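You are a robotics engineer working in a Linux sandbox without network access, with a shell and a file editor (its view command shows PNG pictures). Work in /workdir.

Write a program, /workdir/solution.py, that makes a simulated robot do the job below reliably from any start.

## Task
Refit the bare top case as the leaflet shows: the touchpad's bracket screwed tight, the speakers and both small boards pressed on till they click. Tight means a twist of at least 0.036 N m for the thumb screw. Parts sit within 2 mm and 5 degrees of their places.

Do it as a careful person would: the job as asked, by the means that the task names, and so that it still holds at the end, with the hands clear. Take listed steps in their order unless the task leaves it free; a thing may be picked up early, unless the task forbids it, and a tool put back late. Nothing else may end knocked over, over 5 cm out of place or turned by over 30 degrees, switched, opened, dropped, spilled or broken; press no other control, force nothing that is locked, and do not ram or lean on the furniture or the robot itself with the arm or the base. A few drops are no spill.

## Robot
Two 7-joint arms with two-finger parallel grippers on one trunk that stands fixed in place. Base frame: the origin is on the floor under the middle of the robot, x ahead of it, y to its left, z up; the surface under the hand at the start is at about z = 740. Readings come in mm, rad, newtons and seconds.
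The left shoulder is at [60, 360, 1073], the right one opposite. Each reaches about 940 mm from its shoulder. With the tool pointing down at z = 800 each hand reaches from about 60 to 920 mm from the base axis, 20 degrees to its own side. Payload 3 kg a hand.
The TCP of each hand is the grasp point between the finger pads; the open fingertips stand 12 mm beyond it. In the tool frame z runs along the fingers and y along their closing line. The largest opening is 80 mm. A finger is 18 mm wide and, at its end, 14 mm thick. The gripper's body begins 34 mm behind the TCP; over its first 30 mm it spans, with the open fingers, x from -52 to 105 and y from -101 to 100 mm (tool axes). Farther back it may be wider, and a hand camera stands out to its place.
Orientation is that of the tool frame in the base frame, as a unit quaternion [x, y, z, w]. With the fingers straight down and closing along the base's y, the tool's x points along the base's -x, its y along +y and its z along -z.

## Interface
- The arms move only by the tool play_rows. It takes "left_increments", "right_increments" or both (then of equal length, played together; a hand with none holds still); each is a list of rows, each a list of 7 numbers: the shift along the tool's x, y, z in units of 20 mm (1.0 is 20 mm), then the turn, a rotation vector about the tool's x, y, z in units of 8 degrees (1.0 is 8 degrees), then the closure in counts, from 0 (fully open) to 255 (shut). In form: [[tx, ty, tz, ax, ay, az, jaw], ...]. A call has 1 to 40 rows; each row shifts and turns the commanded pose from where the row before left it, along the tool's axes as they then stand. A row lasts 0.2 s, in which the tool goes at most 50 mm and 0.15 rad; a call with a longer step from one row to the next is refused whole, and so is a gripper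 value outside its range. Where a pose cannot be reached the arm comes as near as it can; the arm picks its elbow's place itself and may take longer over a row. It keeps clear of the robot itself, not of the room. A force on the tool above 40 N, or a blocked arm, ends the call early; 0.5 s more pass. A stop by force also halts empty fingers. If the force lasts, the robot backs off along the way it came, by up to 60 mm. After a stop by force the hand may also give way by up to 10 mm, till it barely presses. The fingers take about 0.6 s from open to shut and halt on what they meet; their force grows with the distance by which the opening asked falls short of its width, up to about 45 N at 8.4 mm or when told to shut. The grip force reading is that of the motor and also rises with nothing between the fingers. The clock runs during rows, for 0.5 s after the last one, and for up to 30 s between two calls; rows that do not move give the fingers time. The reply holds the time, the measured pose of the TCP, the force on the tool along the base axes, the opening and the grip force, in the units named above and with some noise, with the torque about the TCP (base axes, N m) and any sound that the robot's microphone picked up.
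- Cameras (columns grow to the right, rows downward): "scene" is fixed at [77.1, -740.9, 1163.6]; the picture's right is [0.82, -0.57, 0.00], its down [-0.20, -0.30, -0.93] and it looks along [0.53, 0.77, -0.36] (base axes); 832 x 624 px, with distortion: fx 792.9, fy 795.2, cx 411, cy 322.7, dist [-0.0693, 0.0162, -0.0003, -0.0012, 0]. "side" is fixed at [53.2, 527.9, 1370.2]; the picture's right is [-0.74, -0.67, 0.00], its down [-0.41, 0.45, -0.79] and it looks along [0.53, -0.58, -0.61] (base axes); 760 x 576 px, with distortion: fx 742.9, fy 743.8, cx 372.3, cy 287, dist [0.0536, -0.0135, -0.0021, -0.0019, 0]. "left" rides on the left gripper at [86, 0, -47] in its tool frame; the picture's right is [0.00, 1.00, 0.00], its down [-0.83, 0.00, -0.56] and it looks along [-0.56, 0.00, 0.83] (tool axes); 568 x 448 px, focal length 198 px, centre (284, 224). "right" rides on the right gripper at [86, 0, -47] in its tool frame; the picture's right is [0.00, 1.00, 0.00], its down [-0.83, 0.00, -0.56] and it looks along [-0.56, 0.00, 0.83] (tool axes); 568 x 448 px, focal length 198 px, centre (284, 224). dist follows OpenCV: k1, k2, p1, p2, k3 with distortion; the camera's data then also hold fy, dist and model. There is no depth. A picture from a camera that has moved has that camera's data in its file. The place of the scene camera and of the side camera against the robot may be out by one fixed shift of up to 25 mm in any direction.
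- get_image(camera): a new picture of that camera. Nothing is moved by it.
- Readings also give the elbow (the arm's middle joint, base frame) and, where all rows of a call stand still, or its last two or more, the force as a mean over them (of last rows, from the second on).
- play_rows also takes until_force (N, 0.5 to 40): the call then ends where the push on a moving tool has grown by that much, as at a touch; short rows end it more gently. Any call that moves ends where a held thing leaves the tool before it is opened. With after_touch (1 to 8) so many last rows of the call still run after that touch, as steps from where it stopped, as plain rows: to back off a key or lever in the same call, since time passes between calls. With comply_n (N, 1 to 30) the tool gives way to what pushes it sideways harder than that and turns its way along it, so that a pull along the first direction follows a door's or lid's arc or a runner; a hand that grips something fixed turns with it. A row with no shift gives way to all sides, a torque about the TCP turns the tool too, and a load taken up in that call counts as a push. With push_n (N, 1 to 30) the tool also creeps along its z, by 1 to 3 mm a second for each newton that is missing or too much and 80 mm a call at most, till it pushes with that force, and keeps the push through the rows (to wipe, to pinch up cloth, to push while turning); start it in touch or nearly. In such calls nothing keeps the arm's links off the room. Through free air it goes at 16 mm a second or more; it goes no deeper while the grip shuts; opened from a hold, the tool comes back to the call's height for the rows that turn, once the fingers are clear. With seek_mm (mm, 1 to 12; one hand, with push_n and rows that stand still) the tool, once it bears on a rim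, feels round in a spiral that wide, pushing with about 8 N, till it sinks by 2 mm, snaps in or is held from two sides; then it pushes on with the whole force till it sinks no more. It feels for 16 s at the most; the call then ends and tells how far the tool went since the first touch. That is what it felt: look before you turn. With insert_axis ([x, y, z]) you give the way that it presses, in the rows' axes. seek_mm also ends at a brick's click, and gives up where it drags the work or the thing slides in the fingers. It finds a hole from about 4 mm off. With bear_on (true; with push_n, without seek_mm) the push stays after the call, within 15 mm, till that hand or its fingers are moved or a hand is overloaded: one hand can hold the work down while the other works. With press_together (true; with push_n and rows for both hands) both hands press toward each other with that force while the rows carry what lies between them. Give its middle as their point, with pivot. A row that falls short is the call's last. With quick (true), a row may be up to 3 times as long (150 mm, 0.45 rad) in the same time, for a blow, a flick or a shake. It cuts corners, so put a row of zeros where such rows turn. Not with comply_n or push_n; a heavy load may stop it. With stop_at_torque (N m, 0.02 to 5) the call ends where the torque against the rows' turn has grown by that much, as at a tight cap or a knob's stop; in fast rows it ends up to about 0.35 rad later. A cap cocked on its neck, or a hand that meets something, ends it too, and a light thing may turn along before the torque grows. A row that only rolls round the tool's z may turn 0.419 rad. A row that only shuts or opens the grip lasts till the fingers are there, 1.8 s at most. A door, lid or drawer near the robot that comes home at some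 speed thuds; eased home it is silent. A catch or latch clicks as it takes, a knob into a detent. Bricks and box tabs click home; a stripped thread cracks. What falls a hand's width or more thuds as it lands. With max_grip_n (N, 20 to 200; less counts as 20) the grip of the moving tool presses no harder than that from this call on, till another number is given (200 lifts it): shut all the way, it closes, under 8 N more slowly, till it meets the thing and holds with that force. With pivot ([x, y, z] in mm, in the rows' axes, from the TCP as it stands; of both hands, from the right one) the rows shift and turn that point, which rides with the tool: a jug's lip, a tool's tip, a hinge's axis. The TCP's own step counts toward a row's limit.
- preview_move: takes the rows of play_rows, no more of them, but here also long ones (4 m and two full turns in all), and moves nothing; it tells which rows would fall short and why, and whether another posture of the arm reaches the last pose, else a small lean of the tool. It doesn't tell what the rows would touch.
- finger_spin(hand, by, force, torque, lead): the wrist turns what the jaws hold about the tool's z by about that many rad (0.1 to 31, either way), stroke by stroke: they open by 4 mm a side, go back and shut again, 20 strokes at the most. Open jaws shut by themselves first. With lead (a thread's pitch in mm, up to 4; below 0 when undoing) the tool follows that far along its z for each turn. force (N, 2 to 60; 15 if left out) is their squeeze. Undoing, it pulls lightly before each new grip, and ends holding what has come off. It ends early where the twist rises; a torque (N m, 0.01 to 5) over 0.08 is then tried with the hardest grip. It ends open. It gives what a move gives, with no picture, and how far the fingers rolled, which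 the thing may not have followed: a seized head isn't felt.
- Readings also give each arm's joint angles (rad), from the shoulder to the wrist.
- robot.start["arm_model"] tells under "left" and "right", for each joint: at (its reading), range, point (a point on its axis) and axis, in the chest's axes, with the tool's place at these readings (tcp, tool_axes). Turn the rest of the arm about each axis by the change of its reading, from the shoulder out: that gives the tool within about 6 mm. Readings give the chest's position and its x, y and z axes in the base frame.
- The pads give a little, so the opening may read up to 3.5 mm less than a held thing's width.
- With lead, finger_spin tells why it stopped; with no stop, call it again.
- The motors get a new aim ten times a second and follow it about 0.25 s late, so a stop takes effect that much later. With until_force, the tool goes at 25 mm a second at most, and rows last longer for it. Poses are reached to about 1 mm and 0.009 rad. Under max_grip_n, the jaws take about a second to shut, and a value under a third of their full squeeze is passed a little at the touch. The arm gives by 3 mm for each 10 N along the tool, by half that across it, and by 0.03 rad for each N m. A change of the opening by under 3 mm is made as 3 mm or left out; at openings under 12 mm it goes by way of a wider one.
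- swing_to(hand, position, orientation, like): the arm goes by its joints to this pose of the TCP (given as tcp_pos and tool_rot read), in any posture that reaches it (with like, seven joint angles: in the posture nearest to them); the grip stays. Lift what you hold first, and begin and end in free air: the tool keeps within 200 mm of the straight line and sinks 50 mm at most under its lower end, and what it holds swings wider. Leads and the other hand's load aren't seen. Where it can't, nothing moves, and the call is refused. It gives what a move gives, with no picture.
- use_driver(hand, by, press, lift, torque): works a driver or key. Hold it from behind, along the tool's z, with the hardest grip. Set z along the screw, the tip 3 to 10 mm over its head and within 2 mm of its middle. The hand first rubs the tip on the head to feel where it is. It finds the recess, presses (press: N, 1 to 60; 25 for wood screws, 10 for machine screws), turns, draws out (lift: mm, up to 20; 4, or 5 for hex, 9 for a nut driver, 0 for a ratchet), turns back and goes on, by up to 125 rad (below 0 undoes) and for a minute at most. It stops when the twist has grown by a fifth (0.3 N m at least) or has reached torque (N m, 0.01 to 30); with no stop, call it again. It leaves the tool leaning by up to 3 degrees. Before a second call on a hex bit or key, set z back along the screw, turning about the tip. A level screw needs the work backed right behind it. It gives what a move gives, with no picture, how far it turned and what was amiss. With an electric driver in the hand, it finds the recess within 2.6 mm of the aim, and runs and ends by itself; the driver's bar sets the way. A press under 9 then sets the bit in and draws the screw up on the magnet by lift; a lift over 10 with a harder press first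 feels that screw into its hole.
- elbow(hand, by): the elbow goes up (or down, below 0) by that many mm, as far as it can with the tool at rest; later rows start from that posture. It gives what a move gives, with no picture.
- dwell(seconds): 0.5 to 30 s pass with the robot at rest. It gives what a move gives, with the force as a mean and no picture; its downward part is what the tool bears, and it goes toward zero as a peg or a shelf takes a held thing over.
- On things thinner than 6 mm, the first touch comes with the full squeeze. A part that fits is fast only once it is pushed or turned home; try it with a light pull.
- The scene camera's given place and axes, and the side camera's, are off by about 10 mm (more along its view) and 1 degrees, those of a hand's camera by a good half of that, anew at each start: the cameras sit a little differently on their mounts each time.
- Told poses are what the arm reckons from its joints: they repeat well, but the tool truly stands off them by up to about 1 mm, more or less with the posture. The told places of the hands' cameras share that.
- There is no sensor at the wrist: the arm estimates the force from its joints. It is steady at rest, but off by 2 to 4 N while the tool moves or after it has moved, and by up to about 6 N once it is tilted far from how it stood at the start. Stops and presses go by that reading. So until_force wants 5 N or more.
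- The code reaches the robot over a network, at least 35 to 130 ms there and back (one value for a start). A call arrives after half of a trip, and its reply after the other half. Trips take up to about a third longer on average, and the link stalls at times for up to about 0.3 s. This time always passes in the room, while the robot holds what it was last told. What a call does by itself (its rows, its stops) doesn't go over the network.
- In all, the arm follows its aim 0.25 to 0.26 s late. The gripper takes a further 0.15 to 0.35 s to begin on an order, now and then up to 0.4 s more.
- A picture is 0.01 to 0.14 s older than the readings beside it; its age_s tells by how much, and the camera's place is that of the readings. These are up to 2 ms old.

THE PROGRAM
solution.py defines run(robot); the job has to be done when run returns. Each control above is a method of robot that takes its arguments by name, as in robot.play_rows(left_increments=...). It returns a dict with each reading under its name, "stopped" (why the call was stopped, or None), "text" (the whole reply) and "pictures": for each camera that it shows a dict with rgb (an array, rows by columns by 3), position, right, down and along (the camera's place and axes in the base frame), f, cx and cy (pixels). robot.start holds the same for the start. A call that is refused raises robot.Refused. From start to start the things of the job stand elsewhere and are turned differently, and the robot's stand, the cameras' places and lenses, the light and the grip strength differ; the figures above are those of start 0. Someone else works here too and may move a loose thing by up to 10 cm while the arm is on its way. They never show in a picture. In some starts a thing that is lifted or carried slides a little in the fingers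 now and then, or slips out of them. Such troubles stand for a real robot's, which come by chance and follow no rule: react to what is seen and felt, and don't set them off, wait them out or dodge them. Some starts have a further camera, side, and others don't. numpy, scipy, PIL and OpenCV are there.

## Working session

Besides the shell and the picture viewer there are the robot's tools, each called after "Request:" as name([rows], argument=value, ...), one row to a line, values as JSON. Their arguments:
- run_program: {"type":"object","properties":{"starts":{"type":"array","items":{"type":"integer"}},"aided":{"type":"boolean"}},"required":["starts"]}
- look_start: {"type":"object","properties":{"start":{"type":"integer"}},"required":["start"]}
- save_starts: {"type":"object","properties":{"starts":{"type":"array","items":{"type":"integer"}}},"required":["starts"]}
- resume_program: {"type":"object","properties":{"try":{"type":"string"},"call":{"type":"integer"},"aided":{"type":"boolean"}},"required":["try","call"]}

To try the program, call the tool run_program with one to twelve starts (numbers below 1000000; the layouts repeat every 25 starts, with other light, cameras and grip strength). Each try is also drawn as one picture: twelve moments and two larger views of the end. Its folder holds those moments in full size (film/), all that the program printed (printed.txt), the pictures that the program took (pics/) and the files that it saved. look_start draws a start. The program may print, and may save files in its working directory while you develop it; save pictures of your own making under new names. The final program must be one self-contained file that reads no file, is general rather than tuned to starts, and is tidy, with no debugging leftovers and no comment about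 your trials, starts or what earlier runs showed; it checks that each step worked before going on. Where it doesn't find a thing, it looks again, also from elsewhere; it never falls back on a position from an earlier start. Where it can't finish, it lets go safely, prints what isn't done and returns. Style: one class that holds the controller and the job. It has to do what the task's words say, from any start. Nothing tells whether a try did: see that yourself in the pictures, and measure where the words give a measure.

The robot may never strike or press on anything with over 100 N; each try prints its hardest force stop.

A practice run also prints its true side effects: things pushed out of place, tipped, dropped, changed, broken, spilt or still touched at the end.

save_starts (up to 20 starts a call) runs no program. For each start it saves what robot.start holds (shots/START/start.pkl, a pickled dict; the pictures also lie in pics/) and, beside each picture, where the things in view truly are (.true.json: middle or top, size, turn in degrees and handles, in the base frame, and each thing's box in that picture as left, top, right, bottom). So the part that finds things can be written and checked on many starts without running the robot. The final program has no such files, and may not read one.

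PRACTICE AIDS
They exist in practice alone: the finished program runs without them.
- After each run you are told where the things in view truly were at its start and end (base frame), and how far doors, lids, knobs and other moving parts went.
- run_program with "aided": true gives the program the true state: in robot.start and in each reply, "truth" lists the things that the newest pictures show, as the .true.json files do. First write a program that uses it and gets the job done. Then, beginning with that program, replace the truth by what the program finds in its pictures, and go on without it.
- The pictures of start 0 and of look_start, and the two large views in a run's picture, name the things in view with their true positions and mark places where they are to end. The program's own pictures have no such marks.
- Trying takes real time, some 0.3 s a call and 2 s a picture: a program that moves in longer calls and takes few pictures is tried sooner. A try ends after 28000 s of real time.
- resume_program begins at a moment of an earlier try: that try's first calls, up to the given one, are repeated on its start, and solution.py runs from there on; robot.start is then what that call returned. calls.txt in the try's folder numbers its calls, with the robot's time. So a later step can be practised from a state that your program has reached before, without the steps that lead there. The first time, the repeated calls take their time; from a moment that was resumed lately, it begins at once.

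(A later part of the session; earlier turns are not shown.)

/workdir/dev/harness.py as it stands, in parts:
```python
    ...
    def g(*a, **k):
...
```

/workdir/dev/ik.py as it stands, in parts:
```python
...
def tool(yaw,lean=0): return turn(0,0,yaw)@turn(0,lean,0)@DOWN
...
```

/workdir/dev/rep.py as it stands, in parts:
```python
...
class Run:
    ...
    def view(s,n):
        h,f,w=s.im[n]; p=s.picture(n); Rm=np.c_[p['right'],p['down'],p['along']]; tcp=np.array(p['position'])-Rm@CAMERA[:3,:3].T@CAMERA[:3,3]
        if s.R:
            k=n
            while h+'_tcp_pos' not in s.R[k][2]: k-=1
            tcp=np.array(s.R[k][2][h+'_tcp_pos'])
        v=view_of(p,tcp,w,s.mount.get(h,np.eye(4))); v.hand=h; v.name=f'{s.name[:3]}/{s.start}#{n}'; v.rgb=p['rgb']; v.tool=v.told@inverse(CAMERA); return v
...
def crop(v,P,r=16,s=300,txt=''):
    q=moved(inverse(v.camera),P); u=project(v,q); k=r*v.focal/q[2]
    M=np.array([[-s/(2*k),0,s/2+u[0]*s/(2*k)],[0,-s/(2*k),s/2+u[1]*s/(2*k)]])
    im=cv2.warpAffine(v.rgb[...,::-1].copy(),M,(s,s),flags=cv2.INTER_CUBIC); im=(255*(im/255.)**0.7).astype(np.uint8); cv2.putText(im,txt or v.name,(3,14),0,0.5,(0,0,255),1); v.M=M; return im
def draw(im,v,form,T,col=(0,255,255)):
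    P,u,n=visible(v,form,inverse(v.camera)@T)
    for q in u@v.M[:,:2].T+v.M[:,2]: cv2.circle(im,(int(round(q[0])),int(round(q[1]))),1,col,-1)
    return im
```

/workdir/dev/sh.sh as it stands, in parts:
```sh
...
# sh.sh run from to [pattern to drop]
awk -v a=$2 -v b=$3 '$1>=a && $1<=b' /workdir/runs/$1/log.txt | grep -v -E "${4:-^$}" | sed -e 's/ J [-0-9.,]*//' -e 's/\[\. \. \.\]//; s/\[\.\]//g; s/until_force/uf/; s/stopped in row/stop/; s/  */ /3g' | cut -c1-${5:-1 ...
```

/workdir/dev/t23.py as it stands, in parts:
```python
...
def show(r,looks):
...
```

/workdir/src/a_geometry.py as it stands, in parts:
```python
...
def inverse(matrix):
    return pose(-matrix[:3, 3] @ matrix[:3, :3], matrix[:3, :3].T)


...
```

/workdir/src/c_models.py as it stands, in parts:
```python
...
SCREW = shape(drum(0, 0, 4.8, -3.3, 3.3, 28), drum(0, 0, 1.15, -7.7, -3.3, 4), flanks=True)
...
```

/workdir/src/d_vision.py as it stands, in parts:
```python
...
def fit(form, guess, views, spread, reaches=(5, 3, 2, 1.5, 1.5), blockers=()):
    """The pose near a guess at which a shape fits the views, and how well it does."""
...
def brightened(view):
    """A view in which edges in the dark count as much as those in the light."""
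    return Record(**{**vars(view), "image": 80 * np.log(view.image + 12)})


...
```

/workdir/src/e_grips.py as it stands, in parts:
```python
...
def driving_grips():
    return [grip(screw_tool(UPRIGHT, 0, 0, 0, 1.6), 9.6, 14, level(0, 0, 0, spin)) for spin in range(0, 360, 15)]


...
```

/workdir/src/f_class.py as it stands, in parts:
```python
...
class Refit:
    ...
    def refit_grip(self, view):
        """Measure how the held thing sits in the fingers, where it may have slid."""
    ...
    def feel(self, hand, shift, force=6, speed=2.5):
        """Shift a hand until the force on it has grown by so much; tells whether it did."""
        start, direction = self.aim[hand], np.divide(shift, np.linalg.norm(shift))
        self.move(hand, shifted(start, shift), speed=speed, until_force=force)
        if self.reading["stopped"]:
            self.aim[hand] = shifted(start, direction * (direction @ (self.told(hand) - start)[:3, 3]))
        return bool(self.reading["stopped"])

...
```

```bash
cd /workdir; show(){ f=runs/020_start$1/log.txt; n=$(grep -n -m${4:-1} "$2" $f | tail -1 | cut -d: -f1); echo "=== $1"; sed -n "$((n-$3)),$((n+${5:-2}))p" $f | grep -v "  fit [a-z]\|screw_spots" | sed -e 's/until_force/uf/; s/stopped in row/stop/; s/  */ /3g' | cut -c1-190; }; show 215 "has not arrived" 22 1 25; show 203 "does not go into" 32 1 12; grep -c swing_to runs/020_*/log.txt
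```

```text
=== 215
1345.4    #695 r 4 <-30.5 -111.7 42.5 y90.0 t0.4> w 20.8 F [-1.6, -0.5, 1.7] J 0.2,1.0,0.4,1.4,-0.4,0.9,-0.8 
1346.7   examine port<-31.2 -104.6 1.9 y-0.0 t0.1> right
1346.7    #696 r 3 <-37.9 -61.1 42.4 y99.8 t0.2> w 80.0 F [-0.8, -0.2, -0.1] J 0.3,1.1,0.4,1.2,-0.5,1.0,-0.9 
1348.0    #697 image right
1348.0    #698 r 20 <4.0 -134.1 42.7 y-40.2 t0.1> w 80.0 F [-0.4, 1.3, -0.3] J 0.5,1.0,0.0,1.2,-0.0,0.9,1.2 
1352.6    #699 image right
1352.6    recognise port<-31.2 -104.6 1.9 y-0.0 t0.1>
1352.6     fit_part port <-31.2 -104.6 1.9 y-0.0 t0.1> [. .] [10] -> [<-31.0 -105.0 1.9 y0.0 t0.1> 0.79] 
1352.6    recognise -> <-31.0 -105.0 1.9 y0.0 t0.1> 
1352.6   sits port<-31.0 -105.0 1.9 y0.0 t0.1> <-31.1 -105.0 2.0 y0.0 t0.0>
1352.6    refit_case [. .]
1352.6     fit CASE <725.0 119.6 752.6 y0.1 t0.1> -> [<0.1 0.0 -0.0 y-0.0 t0.0> 0.91] 
1352.6   sits -> True 
1352.6  install -> True 
1352.6 persist -> True 
1352.6 persist support bar f
1352.6  install bar <46.0 0.0 1.0 y0.0 t0.0>
1352.6   make_room bar<-104.2 -274.4 4.7 y2.0 t0.1> <46.0 0.0 1.0 y0.0 t0.0>
1352.6   plan bar<-104.2 -274.4 4.7 y2.0 t0.1> [100] [[<46.0 0.0 1.0 y0.0 t0.0> 0]] -> plan(left c1.3 w16 <46.0 0.0 1.0 y0.0 t0.0>) 
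1352.6   examine bar<-104.2 -274.4 4.7 y2.0 t0.1> left
1352.6    #700 r 17 <-375.1 -618.3 239.1 y10.1 t0.2> w 80.0 F [-0.7, 0.5, 1.2] J -0.2,-0.6,-0.3,2.9,-0.2,0.9,-0.5 
1356.8    #701 l 19 <-97.2 -273.0 47.3 y-19.6 t0.6> w 80.0 F [-1.1, 1.0, -1.3] J 0.5,1.1,0.4,1.1,-0.5,1.0,0.6 
1361.2   examine !! RuntimeError('the left arm has not arrived')
1361.2  install !! RuntimeError('the left arm has not arrived')
1361.2  install bar <46.0 0.0 1.0 y0.0 t0.0>
1361.2   make_room bar<-104.2 -274.4 4.7 y2.0 t0.1> <46.0 0.0 1.0 y0.0 t0.0>
1361.2   plan bar<-104.2 -274.4 4.7 y2.0 t0.1> [100] [[<46.0 0.0 1.0 y0.0 t0.0> 0]] -> plan(left c1.3 w16 <46.0 0.0 1.0 y0.0 t0.0>) 
1361.2   examine bar<-104.2 -274.4 4.7 y2.0 t0.1> left
1361.2    #702 l 18 <-138.9 -303.4 45.3 y-139.9 t0.4> w 80.0 F [-0.2, 1.5, -0.5] J 0.4,1.2,0.7,1.2,-0.8,1.1,-1.3 
1365.5    #703 image left
1365.5    #704 l 12 <-104.1 -275.3 45.0 y-60.0 t0.3> w 80.0 F [1.4, 0.7, -1.5] J 0.4,1.1,0.5,1.1,-0.6,1.0,-0.1 
1368.5    #705 image left
1368.5    recognise bar<-104.2 -274.4 4.7 y2.0 t0.1>
1368.5     fit_part bar <-104.2 -274.4 4.7 y2.0 t0.1> [. .] [10] -> [<-105.1 -274.2 3.4 y2.0 t0.1> 0.75] 
1368.5    recognise -> <-105.1 -274.2 3.4 y2.0 t0.1> 
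1368.5   sits bar<-105.1 -274.2 3.4 y2.0 t0.1> <46.0 0.0 1.0 y0.0 t0.0>
1368.5   sits -> False 
1368.5   plan bar<-105.1 -274.2 3.4 y2.0 t0.1> [100] [[<46.0 0.0 1.0 y0.0 t0.0> 0]] -> plan(left c0.2 w16 <46.0 0.0 1.0 y0.0 t0.0>) 
1368.5   take bar<-105.1 -274.2 3.4 y2.0 t0.1> plan(left c0.2 w16 <46.0 0.0 1.0 y0.0 t0.0>)
1368.5    #706 l 6 <-105.3 -274.8 43.4 y-87.7 t0.4> w 24.6 F [-0.2, 2.1, -1.7] J 0.4,1.2,0.6,1.1,-0.7,1.0,-0.5 
1370.4    #707 image left
1370.4    confirm bar<-105.1 -274.2 3.4 y2.0 t0.1> .
1370.4    come_down left <-105.1 -274.3 18.2 y-88.0 t0.2>
1370.4     settle left <-105.1 -274.3 28.2 y-88.0 t0.2>
1370.4      #708 l 3 <-105.4 -274.4 28.8 y-87.7 t0.3> w 24.6 F [0.3, 2.6, -1.9] J 0.4,1.2,0.6,1.1,-0.7,1.0,-0.5 
1371.6      #709 l 1 <-104.2 -274.6 27.5 y-87.7 t0.4> w 24.6 F [-1.0, 2.0, -1.9] J 0.4,1.2,0.6,1.1,-0.7,1.0,-0.5 
=== 203
 402.5     settle right <29.7 -344.6 25.9 y45.1 t0.1>
 402.5      #209 r 3 <30.3 -344.6 26.4 y44.9 t0.3> w 14.6 F [0.6, -0.7, 0.2] J -0.4,0.7,0.5,2.0,-0.6,0.6,-0.4 
 403.8      #210 r 1 <29.2 -344.5 25.7 y44.9 t0.3> w 14.6 F [0.6, -0.6, 0.2] J -0.4,0.7,0.5,2.0,-0.6,0.6,-0.4 
 404.6      #211 r 1 <29.3 -344.5 25.7 y44.9 t0.3> w 14.6 F [0.8, -0.6, 0.3] J -0.4,0.7,0.5,2.0,-0.6,0.6,-0.4 
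 405.4     #212 r 5 <29.5 -345.1 15.8 y44.9 t0.3> w 14.6 F [-1.2, -1.4, 0.8] J -0.4,0.7,0.5,2.0,-0.6,0.6,-0.4 uf=6 
 407.0    #213 r 3 <29.5 -345.1 15.8 y44.9 t0.3> w 8.6 F [-1.2, -1.4, 0.6] J -0.4,0.7,0.5,2.0,-0.6,0.6,-0.4 max_grip_n=20 
 408.6   lift right
 408.6    #214 r 4 <29.7 -344.6 27.9 y44.9 t0.3> w 8.6 F [-0.8, -0.3, -1.5] J -0.4,0.7,0.5,2.0,-0.6,0.6,-0.4 uf=15 
 409.9    #215 r 2 <29.5 -344.9 40.9 y44.9 t0.3> w 8.6 F [-0.7, -0.6, -1.9] J -0.4,0.7,0.5,2.0,-0.5,0.6,-0.4 
 410.9   line_up <-68.2 54.5 10.5 y0.0 t0.0>
 410.9    #216 r 19 <-68.8 54.8 46.7 y0.0 t0.5> w 8.6 F [-0.5, -2.3, -0.8] J 0.3,0.8,0.4,1.7,-0.4,0.7,1.0 
 415.3    #217 image right
 415.3    refit_grip .
 415.3    refit_case [.]
 415.3     fit CASE <623.9 19.5 751.5 y-0.1 t0.1> -> [<-0.9 -0.5 0.4 y0.2 t0.0> 0.59] 
 415.3     fit CASE <4.0 2.0 0.0 y-0.0 t0.1> -> [<5.2 0.9 -0.5 y0.3 t0.1> 0.60] 
 415.3     fit CASE <2.0 12.0 -0.0 y1.0 t0.1> -> [<1.5 11.6 0.7 y0.7 t0.1> 0.44] 
 415.3     fit CASE <623.9 19.5 751.5 y-0.1 t0.1> -> [<-2.9 -0.5 0.4 y0.1 t0.0> 0.59] 
 415.3    #218 r 4 <-68.4 53.9 25.6 y0.0 t0.5> w 8.6 F [-1.7, -1.3, -0.7] J 0.4,0.8,0.4,1.7,-0.4,0.7,1.0 
 416.9    #219 image right
 416.9    refit_grip .
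 416.9    refit_case [.]
 416.9     fit CASE <623.0 19.0 752.0 y0.1 t0.1> -> [<-0.5 -0.4 0.1 y-0.2 t0.0> 0.54] 
 416.9     fit CASE <6.0 2.0 0.0 y-1.0 t0.1> -> [<3.4 2.1 0.5 y-0.4 t0.1> 0.74] 
 416.9     fit CASE <4.0 20.0 -0.0 y0.0 t0.1> -> [<5.0 21.0 -0.2 y-0.1 t0.1> 0.51] 
 416.9     fit CASE <623.0 19.0 752.0 y0.1 t0.1> -> [<0.9 -0.3 0.1 y0.1 t0.0> 0.55] 
 416.9    settle right <-68.6 54.5 25.7 y-0.0 t0.2> 4.80
 416.9     #220 r 2 <-68.8 54.5 26.5 y0.0 t0.5> w 8.6 F [0.0, -1.4, -1.5] J 0.4,0.8,0.4,1.7,-0.4,0.7,1.0 
 418.0   #221 r 9 <-68.3 54.7 22.5 y0.0 t0.5> w 8.6 F [-1.0, -0.9, 0.4] J 0.4,0.8,0.4,1.7,-0.4,0.7,1.0 uf=6 stop 6 (right hand): FORCE
 419.9   height_over <-68.2 54.5 10.5 y0.0 t0.0> -> 1.87 
 419.9  fasten !! RuntimeError('it does not go into its hole')
 419.9  lift right
 419.9   #222 r 4 <-69.1 54.2 34.2 y0.0 t0.5> w 8.6 F [-0.7, -0.2, -1.2] J 0.4,0.8,0.4,1.7,-0.4,0.7,1.0 uf=15 
 421.2   #223 r 2 <-68.6 54.0 47.9 y0.0 t0.4> w 8.6 F [0.6, 0.0, -1.8] J 0.3,0.8,0.4,1.7,-0.4,0.7,1.0 
 422.2  put_down 
 422.2   set_down <-175.0 -30.0 3.2 y90.0 t0.0>
 422.2    #224 r 14 <-174.9 -31.0 38.4 y89.6 t0.1> w 8.6 F [2.0, -1.3, -2.2] J -0.0,0.6,0.7,2.2,-0.8,0.5,-0.3 
 425.6    #225 r 3 <-174.8 -31.1 18.7 y89.5 t0.3> w 8.6 F [2.1, -1.8, -1.4] J 0.0,0.7,0.6,2.2,-0.8,0.5,-0.3 
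 426.8    #226 r 9 <-175.1 -30.6 14.1 y89.6 t0.3> w 8.6 F [-0.6, -1.1, -1.0] J 0.0,0.7,0.6,2.2,-0.8,0.5,-0.3 uf=6 stop 6 (right hand): FORCE
 428.6    release 
 428.6     #227 r 3 <-175.1 -30.6 14.1 y89.6 t0.1> w 11.7 F [-0.5, -1.1, -1.1] J 0.0,0.7,0.6,2.2,-0.8,0.5,-0.3 
 429.8     #228 r 3 <-175.1 -30.6 14.1 y89.6 t0.1> w 14.8 F [-0.4, -1.2, -1.0] J 0.0,0.7,0.6,2.2,-0.8,0.5,-0.3 
 431.0     #229 r 4 <-174.9 -31.2 39.4 y89.6 t0.1> w 14.8 F [0.3, -1.9, -1.3] J -0.0,0.6,0.7,2.2,-0.8,0.5,-0.3 
runs/020_start200/log.txt:0
runs/020_start201/log.txt:1
runs/020_start203/log.txt:1
runs/020_start204/log.txt:1
runs/020_start208/log.txt:3
runs/020_start210/log.txt:3
runs/020_start211/log.txt:1
runs/020_start214/log.txt:1
runs/020_start215/log.txt:3
runs/020_start218/log.txt:1
runs/020_start220/log.txt:0
runs/020_start223/log.txt:0
```

```bash
cd /workdir; grep -A4 -n "  refit_case" runs/020_start203/log.txt | grep "fit CASE" | cut -c1-130 | sed 's/  */ /g' | head -70; grep -n "calibrate" runs/020_start203/log.txt
```

```text
61- 60.8 fit CASE <624.6 21.1 752.8 y0.1 t0.1> -> [<-0.0 0.0 -0.1 y-0.0 t0.0> 0.63] 
62- 60.8 fit CASE <0.0 -0.0 0.0 y-0.0 t0.1> -> [<-0.1 0.1 -0.1 y-0.0 t0.1> 0.63] 
63- 60.8 fit CASE <-44.0 2.0 -0.1 y-1.0 t0.1> -> [<-44.0 1.1 -1.0 y-1.4 t0.1> 0.22] 
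64- 60.8 fit CASE <624.6 21.1 752.8 y0.1 t0.1> -> [<-0.1 0.0 -0.1 y-0.0 t0.0> 0.62] 
161- 157.7 fit CASE <624.5 21.2 752.7 y0.0 t0.1> -> [<-0.2 -1.7 -1.3 y-0.1 t0.0> 0.89] 
168- 158.9 fit CASE <624.3 19.5 751.4 y-0.1 t0.1> -> [<-0.1 -0.1 -0.1 y0.0 t0.0> 0.89] 
191- 173.2 fit CASE <624.2 19.4 751.3 y-0.1 t0.1> -> [<0.3 0.1 0.1 y-0.0 t0.0> 0.79] 
234- 196.6 fit CASE <624.4 19.5 751.4 y-0.1 t0.1> -> [<0.1 -0.1 -0.2 y0.0 t0.0> 0.87] 
241- 197.9 fit CASE <624.5 19.4 751.2 y-0.1 t0.1> -> [<-0.1 0.1 0.2 y-0.0 t0.0> 0.87] 
265- 212.2 fit CASE <624.4 19.5 751.3 y-0.1 t0.1> -> [<0.1 0.1 -0.1 y0.0 t0.0> 0.84] 
350- 271.8 fit CASE <624.5 19.6 751.3 y-0.1 t0.1> -> [<-0.5 0.1 0.3 y0.2 t0.0> 0.87] 
356- 273.2 fit CASE <624.1 19.7 751.6 y0.1 t0.1> -> [<0.6 0.1 -0.1 y-0.2 t0.0> 0.80] 
395- 385.1 fit CASE <624.6 19.8 751.5 y-0.1 t0.1> -> [<-0.8 -0.3 0.0 y0.0 t0.0> 0.94] 
441- 415.3 fit CASE <623.9 19.5 751.5 y-0.1 t0.1> -> [<-0.9 -0.5 0.4 y0.2 t0.0> 0.59] 
442- 415.3 fit CASE <4.0 2.0 0.0 y-0.0 t0.1> -> [<5.2 0.9 -0.5 y0.3 t0.1> 0.60] 
443- 415.3 fit CASE <2.0 12.0 -0.0 y1.0 t0.1> -> [<1.5 11.6 0.7 y0.7 t0.1> 0.44] 
444- 415.3 fit CASE <623.9 19.5 751.5 y-0.1 t0.1> -> [<-2.9 -0.5 0.4 y0.1 t0.0> 0.59] 
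450- 416.9 fit CASE <623.0 19.0 752.0 y0.1 t0.1> -> [<-0.5 -0.4 0.1 y-0.2 t0.0> 0.54] 
451- 416.9 fit CASE <6.0 2.0 0.0 y-1.0 t0.1> -> [<3.4 2.1 0.5 y-0.4 t0.1> 0.74] 
452- 416.9 fit CASE <4.0 20.0 -0.0 y0.0 t0.1> -> [<5.0 21.0 -0.2 y-0.1 t0.1> 0.51] 
453- 416.9 fit CASE <623.0 19.0 752.0 y0.1 t0.1> -> [<0.9 -0.3 0.1 y0.1 t0.0> 0.55] 
504- 454.1 fit CASE <626.3 21.1 752.5 y-0.4 t0.0> -> [<-1.1 -0.0 0.2 y0.1 t0.0> 0.76] 
510- 455.6 fit CASE <625.2 21.1 752.6 y-0.2 t0.0> -> [<-0.4 -0.1 -0.2 y0.1 t0.0> 0.72] 
550- 568.0 fit CASE <624.8 21.0 752.5 y-0.1 t0.0> -> [<-0.3 0.2 0.1 y0.2 t0.0> 0.72] 
595- 591.6 fit CASE <624.5 21.2 752.6 y0.0 t0.0> -> [<-0.3 0.2 0.3 y-0.1 t0.0> 0.89] 
601- 593.0 fit CASE <624.2 21.4 752.9 y-0.1 t0.0> -> [<0.7 0.2 -0.3 y0.1 t0.0> 0.87] 
642- 703.6 fit CASE <624.9 21.6 752.6 y0.0 t0.0> -> [<-0.2 -0.3 0.3 y-0.2 t0.0> 0.90] 
688- 728.0 fit CASE <624.7 21.3 752.9 y-0.1 t0.0> -> [<-0.1 -0.0 -0.2 y-0.0 t0.0> 0.92] 
694- 729.5 fit CASE <624.6 21.2 752.7 y-0.1 t0.0> -> [<0.8 0.1 0.2 y-0.1 t0.0> 0.83] 
735- 839.0 fit CASE <625.4 21.4 752.9 y-0.3 t0.0> -> [<-1.1 0.4 -0.1 y0.2 t0.0> 0.86] 
784- 862.7 fit CASE <624.3 21.8 752.8 y-0.0 t0.0> -> [<-0.4 -1.4 -1.5 y-0.1 t0.0> 0.94] 
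791- 864.0 fit CASE <623.9 20.3 751.3 y-0.1 t0.0> -> [<0.0 -0.1 0.1 y0.0 t0.0> 0.93] 
817- 882.8 fit CASE <624.0 20.3 751.4 y-0.1 t0.0> -> [<-0.2 -0.4 0.1 y0.0 t0.0> 0.78] 
859- 901.1 fit CASE <623.8 19.9 751.5 y-0.1 t0.1> -> [<0.7 0.2 0.1 y-0.0 t0.0> 0.84] 
866- 902.4 fit CASE <624.5 20.1 751.6 y-0.1 t0.1> -> [<-0.2 -0.1 -0.1 y0.0 t0.0> 0.79] 
893- 920.8 fit CASE <624.3 19.9 751.5 y-0.1 t0.1> -> [<-0.0 -0.2 0.2 y0.0 t0.0> 0.77] 
938- 949.4 fit CASE <624.3 19.7 751.7 y-0.1 t0.1> -> [<0.1 -0.8 0.6 y0.1 t0.0> 0.32] 
939- 949.4 fit CASE <2.0 2.0 -0.0 y1.0 t0.1> -> [<0.7 1.4 1.2 y0.2 t0.1> 0.80] 
940- 949.4 fit CASE <2.0 20.0 -0.0 y0.0 t0.1> -> [<1.0 19.5 0.5 y-0.2 t0.1> 0.37] 
941- 949.4 fit CASE <624.3 19.7 751.7 y-0.1 t0.1> -> [<0.5 1.4 1.1 y0.0 t0.0> 0.81] 
948- 950.8 fit CASE <624.8 21.1 752.9 y-0.0 t0.1> -> [<-0.1 -0.0 0.1 y0.0 t0.0> 0.82] 
973- 970.1 fit CASE <624.7 21.1 753.0 y-0.0 t0.1> -> [<0.4 -0.1 -0.1 y-0.0 t0.0> 0.82] 
1018- 997.1 fit CASE <625.1 21.0 752.8 y-0.0 t0.1> -> [<-0.2 -0.3 0.1 y0.1 t0.0> 0.91] 
1025- 998.5 fit CASE <624.9 20.7 752.9 y0.0 t0.1> -> [<-0.1 0.0 -0.0 y-0.0 t0.0> 0.91] 
1048-1013.1 fit CASE <624.8 20.7 752.9 y0.0 t0.1> -> [<-0.1 0.1 0.1 y0.1 t0.0> 0.81] 
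1131-1097.4 fit CASE <624.7 20.8 753.0 y0.1 t0.1> -> [<0.2 0.3 -0.0 y-0.1 t0.0> 0.60] 
1132-1097.4 fit CASE <0.0 -0.0 0.0 y0.0 t0.1> -> [<0.0 -0.8 -1.6 y-0.2 t0.1> 0.63] 
1133-1097.4 fit CASE <-46.0 0.1 0.0 y-1.0 t0.1> -> [<-45.4 -0.2 -1.5 y-0.5 t0.1> 0.32] 
1134-1097.4 fit CASE <624.7 20.8 753.0 y0.1 t0.1> -> [<0.0 -0.9 -1.6 y-0.2 t0.0> 0.63] 
1183-1135.9 fit CASE <624.9 21.2 753.0 y0.0 t0.1> -> [<0.5 0.2 0.5 y0.0 t0.0> 0.86] 
1190-1137.2 fit CASE <625.4 21.3 753.5 y0.0 t0.1> -> [<-0.2 -0.2 -0.3 y-0.1 t0.0> 0.79] 
1212-1151.0 fit CASE <625.3 21.1 753.2 y-0.0 t0.1> -> [<-0.1 -0.2 0.0 y0.1 t0.0> 0.86] 
35:  29.6   calibrate [5] <619.0 24.9 752.5 y0.1 t0.0> -> [<-2.3 5.5 0.5 y0.9 t0.3> <5.3 -5.1 -1.3 y-0.1 t0.1> 0.88] 
59:  60.8   calibrate [5] <624.2 19.8 751.2 y-0.1 t0.1> -> [<-2.0 -0.7 11.4 y0.0 t0.2> <0.3 1.4 1.6 y0.1 t0.0> 0.90] 
```

```bash
cd /workdir; cat > dev/show.sh <<'E'
#!/bin/bash
# show.sh run pattern before nth after
f=/workdir/runs/$1/log.txt; n=$(grep -n -m${4:-1} "$2" $f | tail -1 | cut -d: -f1); echo "=== $1"; sed -n "$((n-$3)),$((n+${5:-2}))p" $f | grep -v -E "${6:-screw_spots|  settle|image (left|right)}" | sed -e 's/ J [-0-9.,]*//; s/until_force/uf/; s/stopped in row/stop/; s/  */ /3g' | cut -c1-170
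E
chmod +x dev/show.sh; dev/show.sh 020_start210 "fasten !! .*slid" 26 1 0;  dev/show.sh 020_start210 "fasten !! .*slid" 14 2 0; dev/show.sh 020_start220 "fasten !! .*slid" 20 1 0
```

```text
=== 020_start210
 692.8    recognise screw<-175.2 -59.8 3.3 y-89.9 t0.2>
 692.8     fit_screw [. . .] [499.93 9.87 755.5 ] [. bracket<-50.0 0.2 2.9 y0.1 t0.1>] -> [<-175.0 -60.3 2.2 y-0.1 t0.1> 0.91] 
 692.8    recognise -> <-175.0 -60.3 2.2 y-0.1 t0.1> 
 692.8   plan screw<-175.0 -60.3 2.2 y-0.1 t0.1> [24] [[<-32.2 -54.5 10.5 y0.0 t0.0> 0]] -> plan(left c1.6 w9.6 <-32.2 -54.5 10.5 y0.0 t0.0>) 
 692.8   take screw<-175.0 -60.3 2.2 y-0.1 t0.1> plan(left c1.6 w9.6 <-32.2 -54.5 10.5 y0.0 t0.0>)
 692.8    #337 l 9 <-175.4 -60.1 38.5 y-90.2 t0.3> w 15.5 F [2.0, 3.4, 0.4] 
 695.7    confirm screw<-175.0 -60.3 2.2 y-0.1 t0.1> .
 695.7     fit screw <-175.0 -60.3 2.2 y-0.1 t0.1> [4] [1. 1. 1. 0.1 0.1 0.1] [4] [10] -> [<-175.0 -60.2 2.2 y-0.1 t0.1> 0.57] 
 695.7     fit screw <-175.0 -60.2 2.2 y-0.1 t0.1> [.] [6] [1.50 1.50] [10] -> [<-175.1 -60.3 2.2 y-0.1 t0.1> 0.56] 
 695.7    come_down left <-175.0 -60.3 12.9 y-90.1 t0.1>
 695.7      #339 l 3 <-174.9 -60.4 23.3 y-90.2 t0.3> w 15.5 F [0.4, 1.5, 1.0] 
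 697.1     #340 l 5 <-175.2 -59.6 13.0 y-90.2 t0.3> w 15.5 F [2.7, 1.5, 0.6] uf=6 
 698.7    #341 l 3 <-175.1 -59.4 12.7 y-90.2 t0.3> w 9.1 F [2.6, 2.0, 1.2] max_grip_n=20 
 700.4   lift left
 700.4    #342 l 4 <-175.2 -59.4 24.6 y-90.2 t0.3> w 9.1 F [3.5, 1.0, -3.4] uf=15 
 701.8    #343 l 2 <-175.5 -59.2 37.4 y-90.2 t0.3> w 9.1 F [-0.3, 0.9, -1.6] 
 702.9   line_up <-32.1 -54.5 10.5 y0.0 t0.0>
 702.9    #344 l 14 <-33.2 -53.9 47.0 y-0.3 t0.5> w 9.1 F [1.2, 1.3, -0.6] 
 706.3    refit_grip .
 706.3     fit screw <-32.3 -53.9 36.4 y-0.4 t0.2> [.] [0.3 0.1 0.8 0.2 0.2 0.2] [4] -> [<-32.3 -53.9 36.4 y-0.4 t0.2> 0.22] 
 706.3    refit_grip !! RuntimeError('it has slid in the fingers')
 706.3   line_up !! RuntimeError('it has slid in the fingers')
 706.3  fasten !! RuntimeError('it has slid in the fingers')
=== 020_start210
 730.7      #361 l 1 <-174.4 -59.2 22.4 y-90.1 t0.1> w 15.5 F [0.3, 2.9, 0.9] 
 731.5      #362 l 1 <-175.1 -59.5 23.6 y-90.1 t0.0> w 15.5 F [1.2, 1.7, 0.7] 
 732.4     #363 l 5 <-175.3 -59.0 12.1 y-90.1 t0.1> w 15.5 F [0.9, -0.3, 2.5] uf=6 
 734.0    #364 l 3 <-175.3 -59.1 12.2 y-90.0 t0.0> w 9.2 F [0.9, -0.4, 2.5] max_grip_n=20 
 736.2   lift left
 736.2    #365 l 4 <-175.1 -59.2 24.3 y-90.2 t0.1> w 9.1 F [0.1, -0.4, -2.9] uf=15 
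 737.6    #366 l 2 <-175.6 -59.2 37.5 y-90.1 t0.1> w 9.1 F [2.7, 0.9, -2.5] 
 738.7   line_up <-32.1 -54.5 10.5 y0.0 t0.0>
 738.7    #367 l 14 <-33.2 -54.3 46.0 y-0.3 t0.3> w 9.1 F [-0.7, 1.0, 0.4] 
 742.1    refit_grip .
 742.1     fit screw <-32.8 -54.3 36.0 y-0.4 t0.3> [.] [0.3 0.1 0.8 0.2 0.2 0.2] [4] -> [<-32.8 -54.3 35.9 y-0.4 t0.3> 0.13] 
 742.1    refit_grip !! RuntimeError('it has slid in the fingers')
 742.1   line_up !! RuntimeError('it has slid in the fingers')
 742.1  fasten !! RuntimeError('it has slid in the fingers')
=== 020_start220
 389.9    #211 r 12 <-173.6 -59.4 37.8 y75.1 t0.3> w 14.5 F [0.2, 0.3, -0.5] 
 393.3    confirm screw<-174.1 -59.7 2.8 y0.0 t0.0> .
 393.3     fit screw <-174.1 -59.7 2.8 y0.0 t0.0> [4] [1. 1. 1. 0.1 0.1 0.1] [4] [10] -> [<-174.2 -59.6 2.6 y0.0 t0.0> 0.57] 
 393.3     fit screw <-174.2 -59.6 2.6 y0.0 t0.0> [.] [6] [1.50 1.50] [10] -> [<-174.2 -59.7 2.5 y0.0 t0.0> 0.57] 
 393.3    come_down right <-174.2 -59.6 13.3 y75.0 t0.0>
 393.3      #213 r 3 <-173.9 -59.6 23.4 y75.1 t0.3> w 14.5 F [-0.1, 1.3, -0.3] 
 394.6     #214 r 5 <-173.8 -59.3 13.1 y75.1 t0.3> w 14.5 F [0.3, 0.3, -0.1] uf=6 
 396.2    #215 r 3 <-173.9 -59.3 13.0 y75.1 t0.3> w 9.1 F [0.4, 0.4, -0.3] max_grip_n=20 
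 398.3   lift right
 398.3    #216 r 4 <-174.0 -59.4 24.4 y75.1 t0.3> w 9.1 F [0.4, 0.2, -1.8] uf=15 
 399.7    #217 r 2 <-173.4 -59.2 37.5 y75.1 t0.3> w 9.1 F [0.0, 1.1, -1.9] 
 400.7   line_up <-68.2 54.5 10.5 y0.0 t0.0>
 400.7    #218 r 12 <-67.5 54.1 44.9 y0.0 t0.4> w 9.1 F [-0.4, -0.3, -1.7] 
 403.7    refit_grip .
 403.7     fit screw <-67.9 54.0 34.5 y0.0 t0.1> [.] [0.3 0.1 0.8 0.2 0.2 0.2] [4] -> [<-67.9 54.0 34.0 y0.0 t0.1> 0.18] 
 403.7    refit_grip !! RuntimeError('it has slid in the fingers')
 403.7   line_up !! RuntimeError('it has slid in the fingers')
 403.7  fasten !! RuntimeError('it has slid in the fingers')
```

```bash
cd /workdir; dev/show.sh 020_start211 "fasten !! .*missed" 34 1 0;  dev/show.sh 020_start215 "fasten !! .*missed" 34 1 0; dev/show.sh 020_start223 "install !! .*not sit" 40 1 0
```

```text
=== 020_start211
 217.5   sits -> True 
 217.5  install -> True 
 217.5 persist -> True 
 217.5 persist thumb screw 1 f
 217.5  fasten <-32.1 54.5 10.5 y0.0 t0.0>
 217.5   make_room screw<3.8 -112.8 4.9 y156.9 t180.0> <-32.1 54.5 10.5 y0.0 t0.0>
 217.5   examine screw<3.8 -112.8 4.9 y156.9 t180.0>
 217.5    #128 l 21 <-325.4 579.3 237.4 y-9.6 t0.3> w 80.0 F [0.5, 0.3, -0.1] 
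 222.6    #129 r 14 <47.3 -98.7 45.2 y19.8 t0.5> w 80.0 F [2.6, 1.7, -0.4] 
 226.0    #131 r 18 <-29.9 -83.9 44.8 y139.8 t0.2> w 80.0 F [2.4, 1.9, -0.6] 
 230.4    #133 r 14 <-3.6 -157.4 45.2 y79.9 t0.3> w 80.0 F [1.2, 0.5, -0.1] 
 233.9    recognise screw<3.8 -112.8 4.9 y156.9 t180.0>
 233.9     fit_screw [. . .] [ 678. -193.15 756.86] [. bracket<-50.0 -0.7 3.1 y0.3 t0.1>] -> [<3.8 -113.0 4.4 y170.8 t180.0> 0.70] 
 233.9    recognise -> <3.8 -113.0 4.4 y170.8 t180.0> 
 233.9   set_aside screw<3.8 -113.0 4.4 y170.8 t180.0>
 233.9    plan screw<3.8 -113.0 4.4 y170.8 t180.0> [24] -> plan(right c0.0 w2.3 None) 
 233.9    take screw<3.8 -113.0 4.4 y170.8 t180.0> plan(right c0.0 w2.3 None)
 233.9     #135 r 5 <4.3 -113.2 45.9 y59.7 t0.1> w 11.9 F [2.8, 0.0, -0.1] 
 236.0     confirm screw<3.8 -113.0 4.4 y170.8 t180.0> .
 236.0      fit screw <3.8 -113.0 4.4 y170.8 t180.0> [4] [1. 1. 1. 0.1 0.1 0.1] [4] [10] -> [<3.7 -113.0 4.4 y-179.9 t180.0> 0.71] 
 236.0      fit screw <3.7 -113.0 4.4 y-179.9 t180.0> [.] [6] [1.50 1.50] [10] -> [<3.7 -112.9 4.4 y-155.6 t180.0> 0.74] 
 236.0     come_down right <3.7 -113.0 20.5 y60.0 t0.0>
 236.0       #137 r 3 <4.5 -112.9 30.9 y59.9 t0.1> w 11.9 F [3.0, 0.6, 0.3] 
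 237.3       #138 r 1 <3.3 -113.2 30.7 y59.9 t0.1> w 11.9 F [2.8, 0.5, 0.3] 
 238.2       #139 r 1 <3.3 -113.2 30.7 y59.9 t0.1> w 11.9 F [2.7, 0.5, 0.4] 
 239.0      #140 r 5 <4.1 -112.8 20.3 y59.9 t0.1> w 11.9 F [1.2, -0.1, 0.2] uf=6 
 240.6     #141 r 3 <4.0 -112.8 20.3 y59.9 t0.1> w 8.7 F [1.0, -0.2, 0.1] max_grip_n=20 
 242.4    take !! RuntimeError('the fingers have missed it')
 242.4   set_aside !! RuntimeError('the fingers have missed it')
 242.4  fasten !! RuntimeError('the fingers have missed it')
=== 020_start215
 233.4   sits -> True 
 233.4  install -> True 
 233.4 persist -> True 
 233.4 persist thumb screw 1 f
 233.4  fasten <-32.1 54.5 10.5 y0.0 t0.0>
 233.4   make_room screw<-174.9 -119.8 0.7 y-89.9 t89.9> <-32.1 54.5 10.5 y0.0 t0.0>
 233.4   examine screw<-174.9 -119.8 0.7 y-89.9 t89.9>
 233.4    #150 l 6 <-132.5 -103.1 40.3 y19.8 t0.1> w 79.8 F [-0.4, 2.6, -1.9] 
 235.5    #152 l 18 <-182.0 -163.4 40.0 y-100.1 t0.2> w 79.8 F [0.3, 2.4, 0.3] 
 239.7    #154 l 12 <-174.4 -119.1 40.4 y179.7 t0.3> w 79.8 F [0.2, 3.6, -1.5] 
 242.8    recognise screw<-174.9 -119.8 0.7 y-89.9 t89.9>
 242.8     fit_screw [. . .] [550.21 0.2 752.67] [. bracket<-49.9 0.2 3.1 y0.1 t0.1>] -> [<-174.8 -119.5 1.0 y-87.0 t90.0> 0.89] 
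 242.8    recognise -> <-174.8 -119.5 1.0 y-87.0 t90.0> 
 242.8   set_aside screw<-174.8 -119.5 1.0 y-87.0 t90.0>
 242.8    plan screw<-174.8 -119.5 1.0 y-87.0 t90.0> [.] -> plan(left c1.2 w2.3 None) 
 242.8    take screw<-174.8 -119.5 1.0 y-87.0 t90.0> plan(left c1.2 w2.3 None)
 242.8     #156 l 14 <-175.5 -106.8 34.6 y-87.1 t0.3> w 8.6 F [0.1, 0.8, -0.1] 
 246.6     confirm screw<-174.8 -119.5 1.0 y-87.0 t90.0> .
 246.6      fit screw <-174.8 -119.5 1.0 y-87.0 t90.0> [4] [1. 1. 1. 3.1 0.1 0.1] [4] [10] -> [<-174.9 -119.4 0.9 y-88.6 t89.9> 0.83] 
 246.6      fit screw <-174.9 -119.4 0.9 y-88.6 t89.9> [.] [6] [1.50 1.50] [10] -> [<-174.9 -119.3 0.9 y-88.6 t89.9> 0.86] 
 246.6     come_down left <-175.2 -105.3 9.6 y-88.6 t0.1>
 246.6       #158 l 3 <-174.7 -104.6 19.7 y-88.5 t0.1> w 8.6 F [-0.1, 3.0, 0.2] 
 247.8       #159 l 1 <-174.8 -104.6 19.9 y-88.5 t0.1> w 8.6 F [-0.1, 2.8, 0.1] 
 248.5       #160 l 1 <-176.1 -105.4 18.8 y-88.5 t0.1> w 8.6 F [-0.9, 1.9, -0.3] 
 249.3      #161 l 5 <-175.5 -105.1 9.9 y-88.5 t0.1> w 8.6 F [0.2, 1.4, -0.6] uf=6 
 250.8     #162 l 4 <-175.7 -107.6 10.2 y-88.5 t0.1> w 8.6 F [-0.4, 1.7, -0.5] 
 252.2     #163 l 3 <-175.8 -107.6 10.3 y-88.8 t0.1> w 0.0 F [0.0, 1.1, -0.6] max_grip_n=20 
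 253.7    take !! RuntimeError('the fingers have missed it')
 253.7   set_aside !! RuntimeError('the fingers have missed it')
 253.7  fasten !! RuntimeError('the fingers have missed it')
=== 020_start223
 976.9    line_up <46.0 0.0 1.0 y0.0 t0.0>
 976.9     #496 r 13 <47.3 -0.4 39.5 y89.8 t0.4> w 15.0 F [-0.4, 1.2, 1.4] 
 980.0     refit_grip .
 980.0      fit bar <47.4 -0.1 25.4 y-0.2 t0.2> [.] [0.1 0.3 0.8 0.2 0.2 0.2] [4] -> [<47.3 -0.1 25.4 y-0.1 t0.1> 0.61] 
 980.0      fit bar <47.4 -0.1 25.4 y-0.2 t0.2> [.] [0.1 3.01 3.01 5. 0.2 0.2 ] [7] -> [<47.3 -0.2 25.9 y-0.1 t0.4> 0.63] 
 980.0     refit_case [.]
 980.0      fit CASE <625.3 -29.5 751.8 y-0.0 t0.0> -> [<-0.0 -0.1 -0.2 y-0.0 t0.0> 0.93] 
 980.0     #498 r 3 <46.6 -0.9 26.1 y89.8 t0.4> w 15.0 F [-1.0, -0.4, 0.8] 
 981.2     refit_grip .
 981.2      fit bar <46.5 -0.6 12.0 y-0.1 t0.1> [.] [0.1 0.3 0.8 0.2 0.2 0.2] [4] -> [<46.4 -0.6 12.0 y-0.0 t0.2> 0.66] 
 981.2      fit bar <46.5 -0.6 12.0 y-0.1 t0.1> [.] [0.1 3.02 3.02 5. 0.2 0.2 ] [7] -> [<46.5 -0.7 14.2 y-0.1 t0.7> 0.61] 
 981.2     refit_case [.]
 981.2      fit CASE <625.2 -29.6 751.6 y-0.0 t0.0> -> [<0.0 -0.2 -0.1 y-0.0 t0.0> 0.89] 
 981.2      #500 r 1 <46.6 -0.7 26.2 y89.8 t0.4> w 15.0 F [-1.0, -0.4, 0.8] 
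 982.1      #501 r 1 <46.6 -0.6 26.3 y89.8 t0.4> w 15.0 F [-1.0, -0.4, 0.8] 
 982.8      #502 r 1 <45.6 -0.4 26.3 y89.8 t0.4> w 15.0 F [-0.6, 0.4, 2.4] 
 983.6    #503 r 7 <46.3 0.2 15.7 y89.8 t0.3> w 15.0 F [-0.7, -0.4, 2.4] uf=6 stop 7 (right hand): FORCE
 985.5    height_over <46.0 0.0 1.0 y0.0 t0.0> -> 0.69 
 985.5    height_over <46.0 0.0 1.0 y0.0 t0.0> -> 0.69 
 985.5    height_over <46.0 0.0 1.0 y0.0 t0.0> -> 0.69 
 985.5   release 
 985.5    #504 r 3 <46.3 0.2 15.7 y89.8 t0.3> w 17.9 F [-0.8, -0.2, 2.1] 
 986.7    #505 r 3 <46.3 0.2 15.7 y89.8 t0.3> w 24.0 F [-0.8, -0.1, 2.0] 
 988.2    #506 r 4 <45.6 0.0 41.1 y89.8 t0.3> w 24.0 F [0.6, 0.8, 0.9] 
 989.6   examine bar<46.1 0.5 1.7 y-0.0 t0.2> right
 989.6    #507 r 3 <54.0 44.6 42.0 y80.0 t0.2> w 80.0 F [1.7, 1.4, 1.5] 
 991.4    #509 r 18 <80.9 -28.7 41.5 y-40.3 t0.0> w 80.0 F [-2.9, 2.1, 0.1] 
 995.6    recognise bar<46.1 0.5 1.7 y-0.0 t0.2>
 995.6     fit_part bar <46.1 0.5 1.7 y-0.0 t0.2> [. .] [10] -> [<46.4 -0.5 1.8 y0.0 t5.7> 0.69] 
 995.6     find_part bar [. .] [4] 751.57 [10] -> [<46.4 -0.5 1.8 y0.0 t5.7> 0.69] 
 995.6    recognise -> <46.4 -0.5 1.8 y0.0 t5.7> 
 995.6   sits bar<46.4 -0.5 1.8 y0.0 t5.7> <46.0 0.0 1.0 y0.0 t0.0>
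 995.6    refit_case [. .]
 995.6     fit CASE <625.3 -29.8 751.6 y-0.1 t0.0> -> [<0.2 -0.3 0.3 y0.1 t0.0> 0.76] 
 995.6   sits -> False 
 995.6  install !! RuntimeError('it does not sit in its place')
```

```bash
cd /workdir/dev; cat > t36.py <<'E'
from rep import *
ims=[]
for run,ns in (('020_start210',(345,368)),('020_start220',(219,))):
    R=Run(run)
    txt='\n'.join(R.lines)
    good=[int(m[1]) for m in re.finditer(r'#(\d+) image \w+ ?\n[^\n]*refit_grip[^\n]*\n[^\n]*fit screw',txt)]
    print(run,good)
    for n in good:
        v=R.view(n); g=driving_grips()[0]; T=v.tool@inverse(g.tool)
        sp=np.r_[.3,.1,.8,.2,.2,.2]
        a=fit(SCREW,T,[v],sp,(3,2,1.5,1.5)); b=fit(SCREW,T,[brightened(v)],sp,(3,2,1.5,1.5))
        print(n,round(a[1],2),(inverse(T)@a[0])[:3,3].round(1),round(b[1],2),(inverse(T)@b[0])[:3,3].round(1))
        if n in ns or n==good[0]: im=crop(v,T[:3,3],16,300); ims+= [np.vstack([im,draw(im.copy(),v,SCREW,b[0])])]
cv2.imwrite('/tmp/a.png',np.hstack(ims))
E
python t36.py; ./show.sh 020_start215 "fasten !! .*missed" 0 1 60 "screw_spots|  settle|image|fit |#"
```

```text
020_start210 [197, 199, 247, 249, 345, 368, 390, 392, 497, 499]
197 0.78 [ 0.1 -0.   1.2] 0.69 [0.1 0.  1.2]
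199 0.73 [ 0.1 -0.   1.2] 0.55 [0.1 0.  1. ]
247 0.68 [0.  0.  0.3] 0.61 [0.  0.  0.1]
249 0.78 [ 0.  -0.   0.4] 0.56 [0.  0.  0.4]
345 0.19 [ 0.  -0.   0.2] 0.25 [ 0.  -0.   0.1]
368 0.11 [-0.   0.  -0.4] 0.16 [ 0.  -0.   0.3]
390 0.77 [ 0.1 -0.   0.9] 0.49 [ 0.1 -0.   0.8]
392 0.67 [0.1 0.  0.6] 0.58 [ 0.  -0.   0.3]
497 0.82 [ 0.1 -0.   1. ] 0.72 [ 0.1 -0.   0.8]
499 0.87 [ 0.1 -0.   1.1] 0.64 [0.1 0.  1.2]
020_start220 [147, 149, 219, 242, 244, 294, 296, 346, 348]
147 0.62 [0.1 0.  0.9] 0.53 [0.1 0.  0.7]
149 0.73 [0.1 0.  0.9] 0.65 [0.1 0.  0.7]
219 0.21 [-0.   0.  -0.4] 0.28 [-0.1  0.  -0.6]
242 0.75 [ 0.1 -0.   0.7] 0.56 [ 0.1 -0.   0.7]
244 0.74 [ 0.1 -0.   0.6] 0.48 [ 0.  -0.   0.3]
294 0.68 [0.1 0.  0.6] 0.55 [ 0.1 -0.   0.4]
296 0.81 [ 0.1 -0.   0.6] 0.57 [ 0.  -0.   0.3]
346 0.59 [0.  0.  0.2] 0.32 [ 0.  -0.   0.1]
348 0.76 [0.  0.  0.1] 0.52 [ 0. -0. -0.]
=== 020_start215
 253.7  fasten !! RuntimeError('the fingers have missed it')
 256.6  fasten <-32.1 54.5 10.5 y0.0 t0.0>
 256.6   make_room screw<-174.9 -119.4 0.9 y-88.6 t89.9> <-32.1 54.5 10.5 y0.0 t0.0>
 256.6   examine screw<-174.9 -119.4 0.9 y-88.6 t89.9>
 266.1    recognise screw<-174.9 -119.4 0.9 y-88.6 t89.9>
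 266.1     fit_screw [. . .] [550.21 0.57 752.87] [. bracket<-49.9 0.2 3.1 y0.1 t0.1>] -> [<-181.6 -125.3 3.9 y0.0 t0.0> 0.05] 
 266.1     fit_screw [. . .] [552.21 -31.93 753.6 ] [. bracket<-49.9 0.2 3.1 y0.1 t0.1>] -> [<-172.5 -149.7 1.1 y-158.0 t90.0> 1.02] 
 266.1     fit_screw [. . .] [550.71 -27.43 753.6 ] [. bracket<-49.9 0.2 3.1 y0.1 t0.1>] -> [<-172.5 -149.7 1.1 y-157.8 t90.0> 0.99] 
 266.1    recognise -> <-172.5 -149.7 1.1 y-158.0 t90.0> 
 276.7    recognise screw<-172.5 -149.7 1.1 y-158.0 t90.0>
 276.7     fit_screw [. . .] [552.62 -29.75 752.99] [. bracket<-49.9 0.2 3.1 y0.1 t0.1>] -> [<-172.3 -149.9 0.9 y-157.6 t90.0> 0.89] 
 276.7    recognise -> <-172.3 -149.9 0.9 y-157.6 t90.0> 
 276.7   set_aside screw<-172.3 -149.9 0.9 y-157.6 t90.0>
 276.7    plan screw<-172.3 -149.9 0.9 y-157.6 t90.0> [.] -> plan(left c1.6 w2.3 None) 
 276.7    take screw<-172.3 -149.9 0.9 y-157.6 t90.0> plan(left c1.6 w2.3 None)
 279.2     confirm screw<-172.3 -149.9 0.9 y-157.6 t90.0> .
 279.2     come_down left <-159.2 -144.7 9.6 y-158.9 t0.1>
 288.1    lift left
 290.4    hand_over 
 306.4    put_down 
 306.4     set_down <-175.0 -120.0 3.2 y90.0 t0.0>
```

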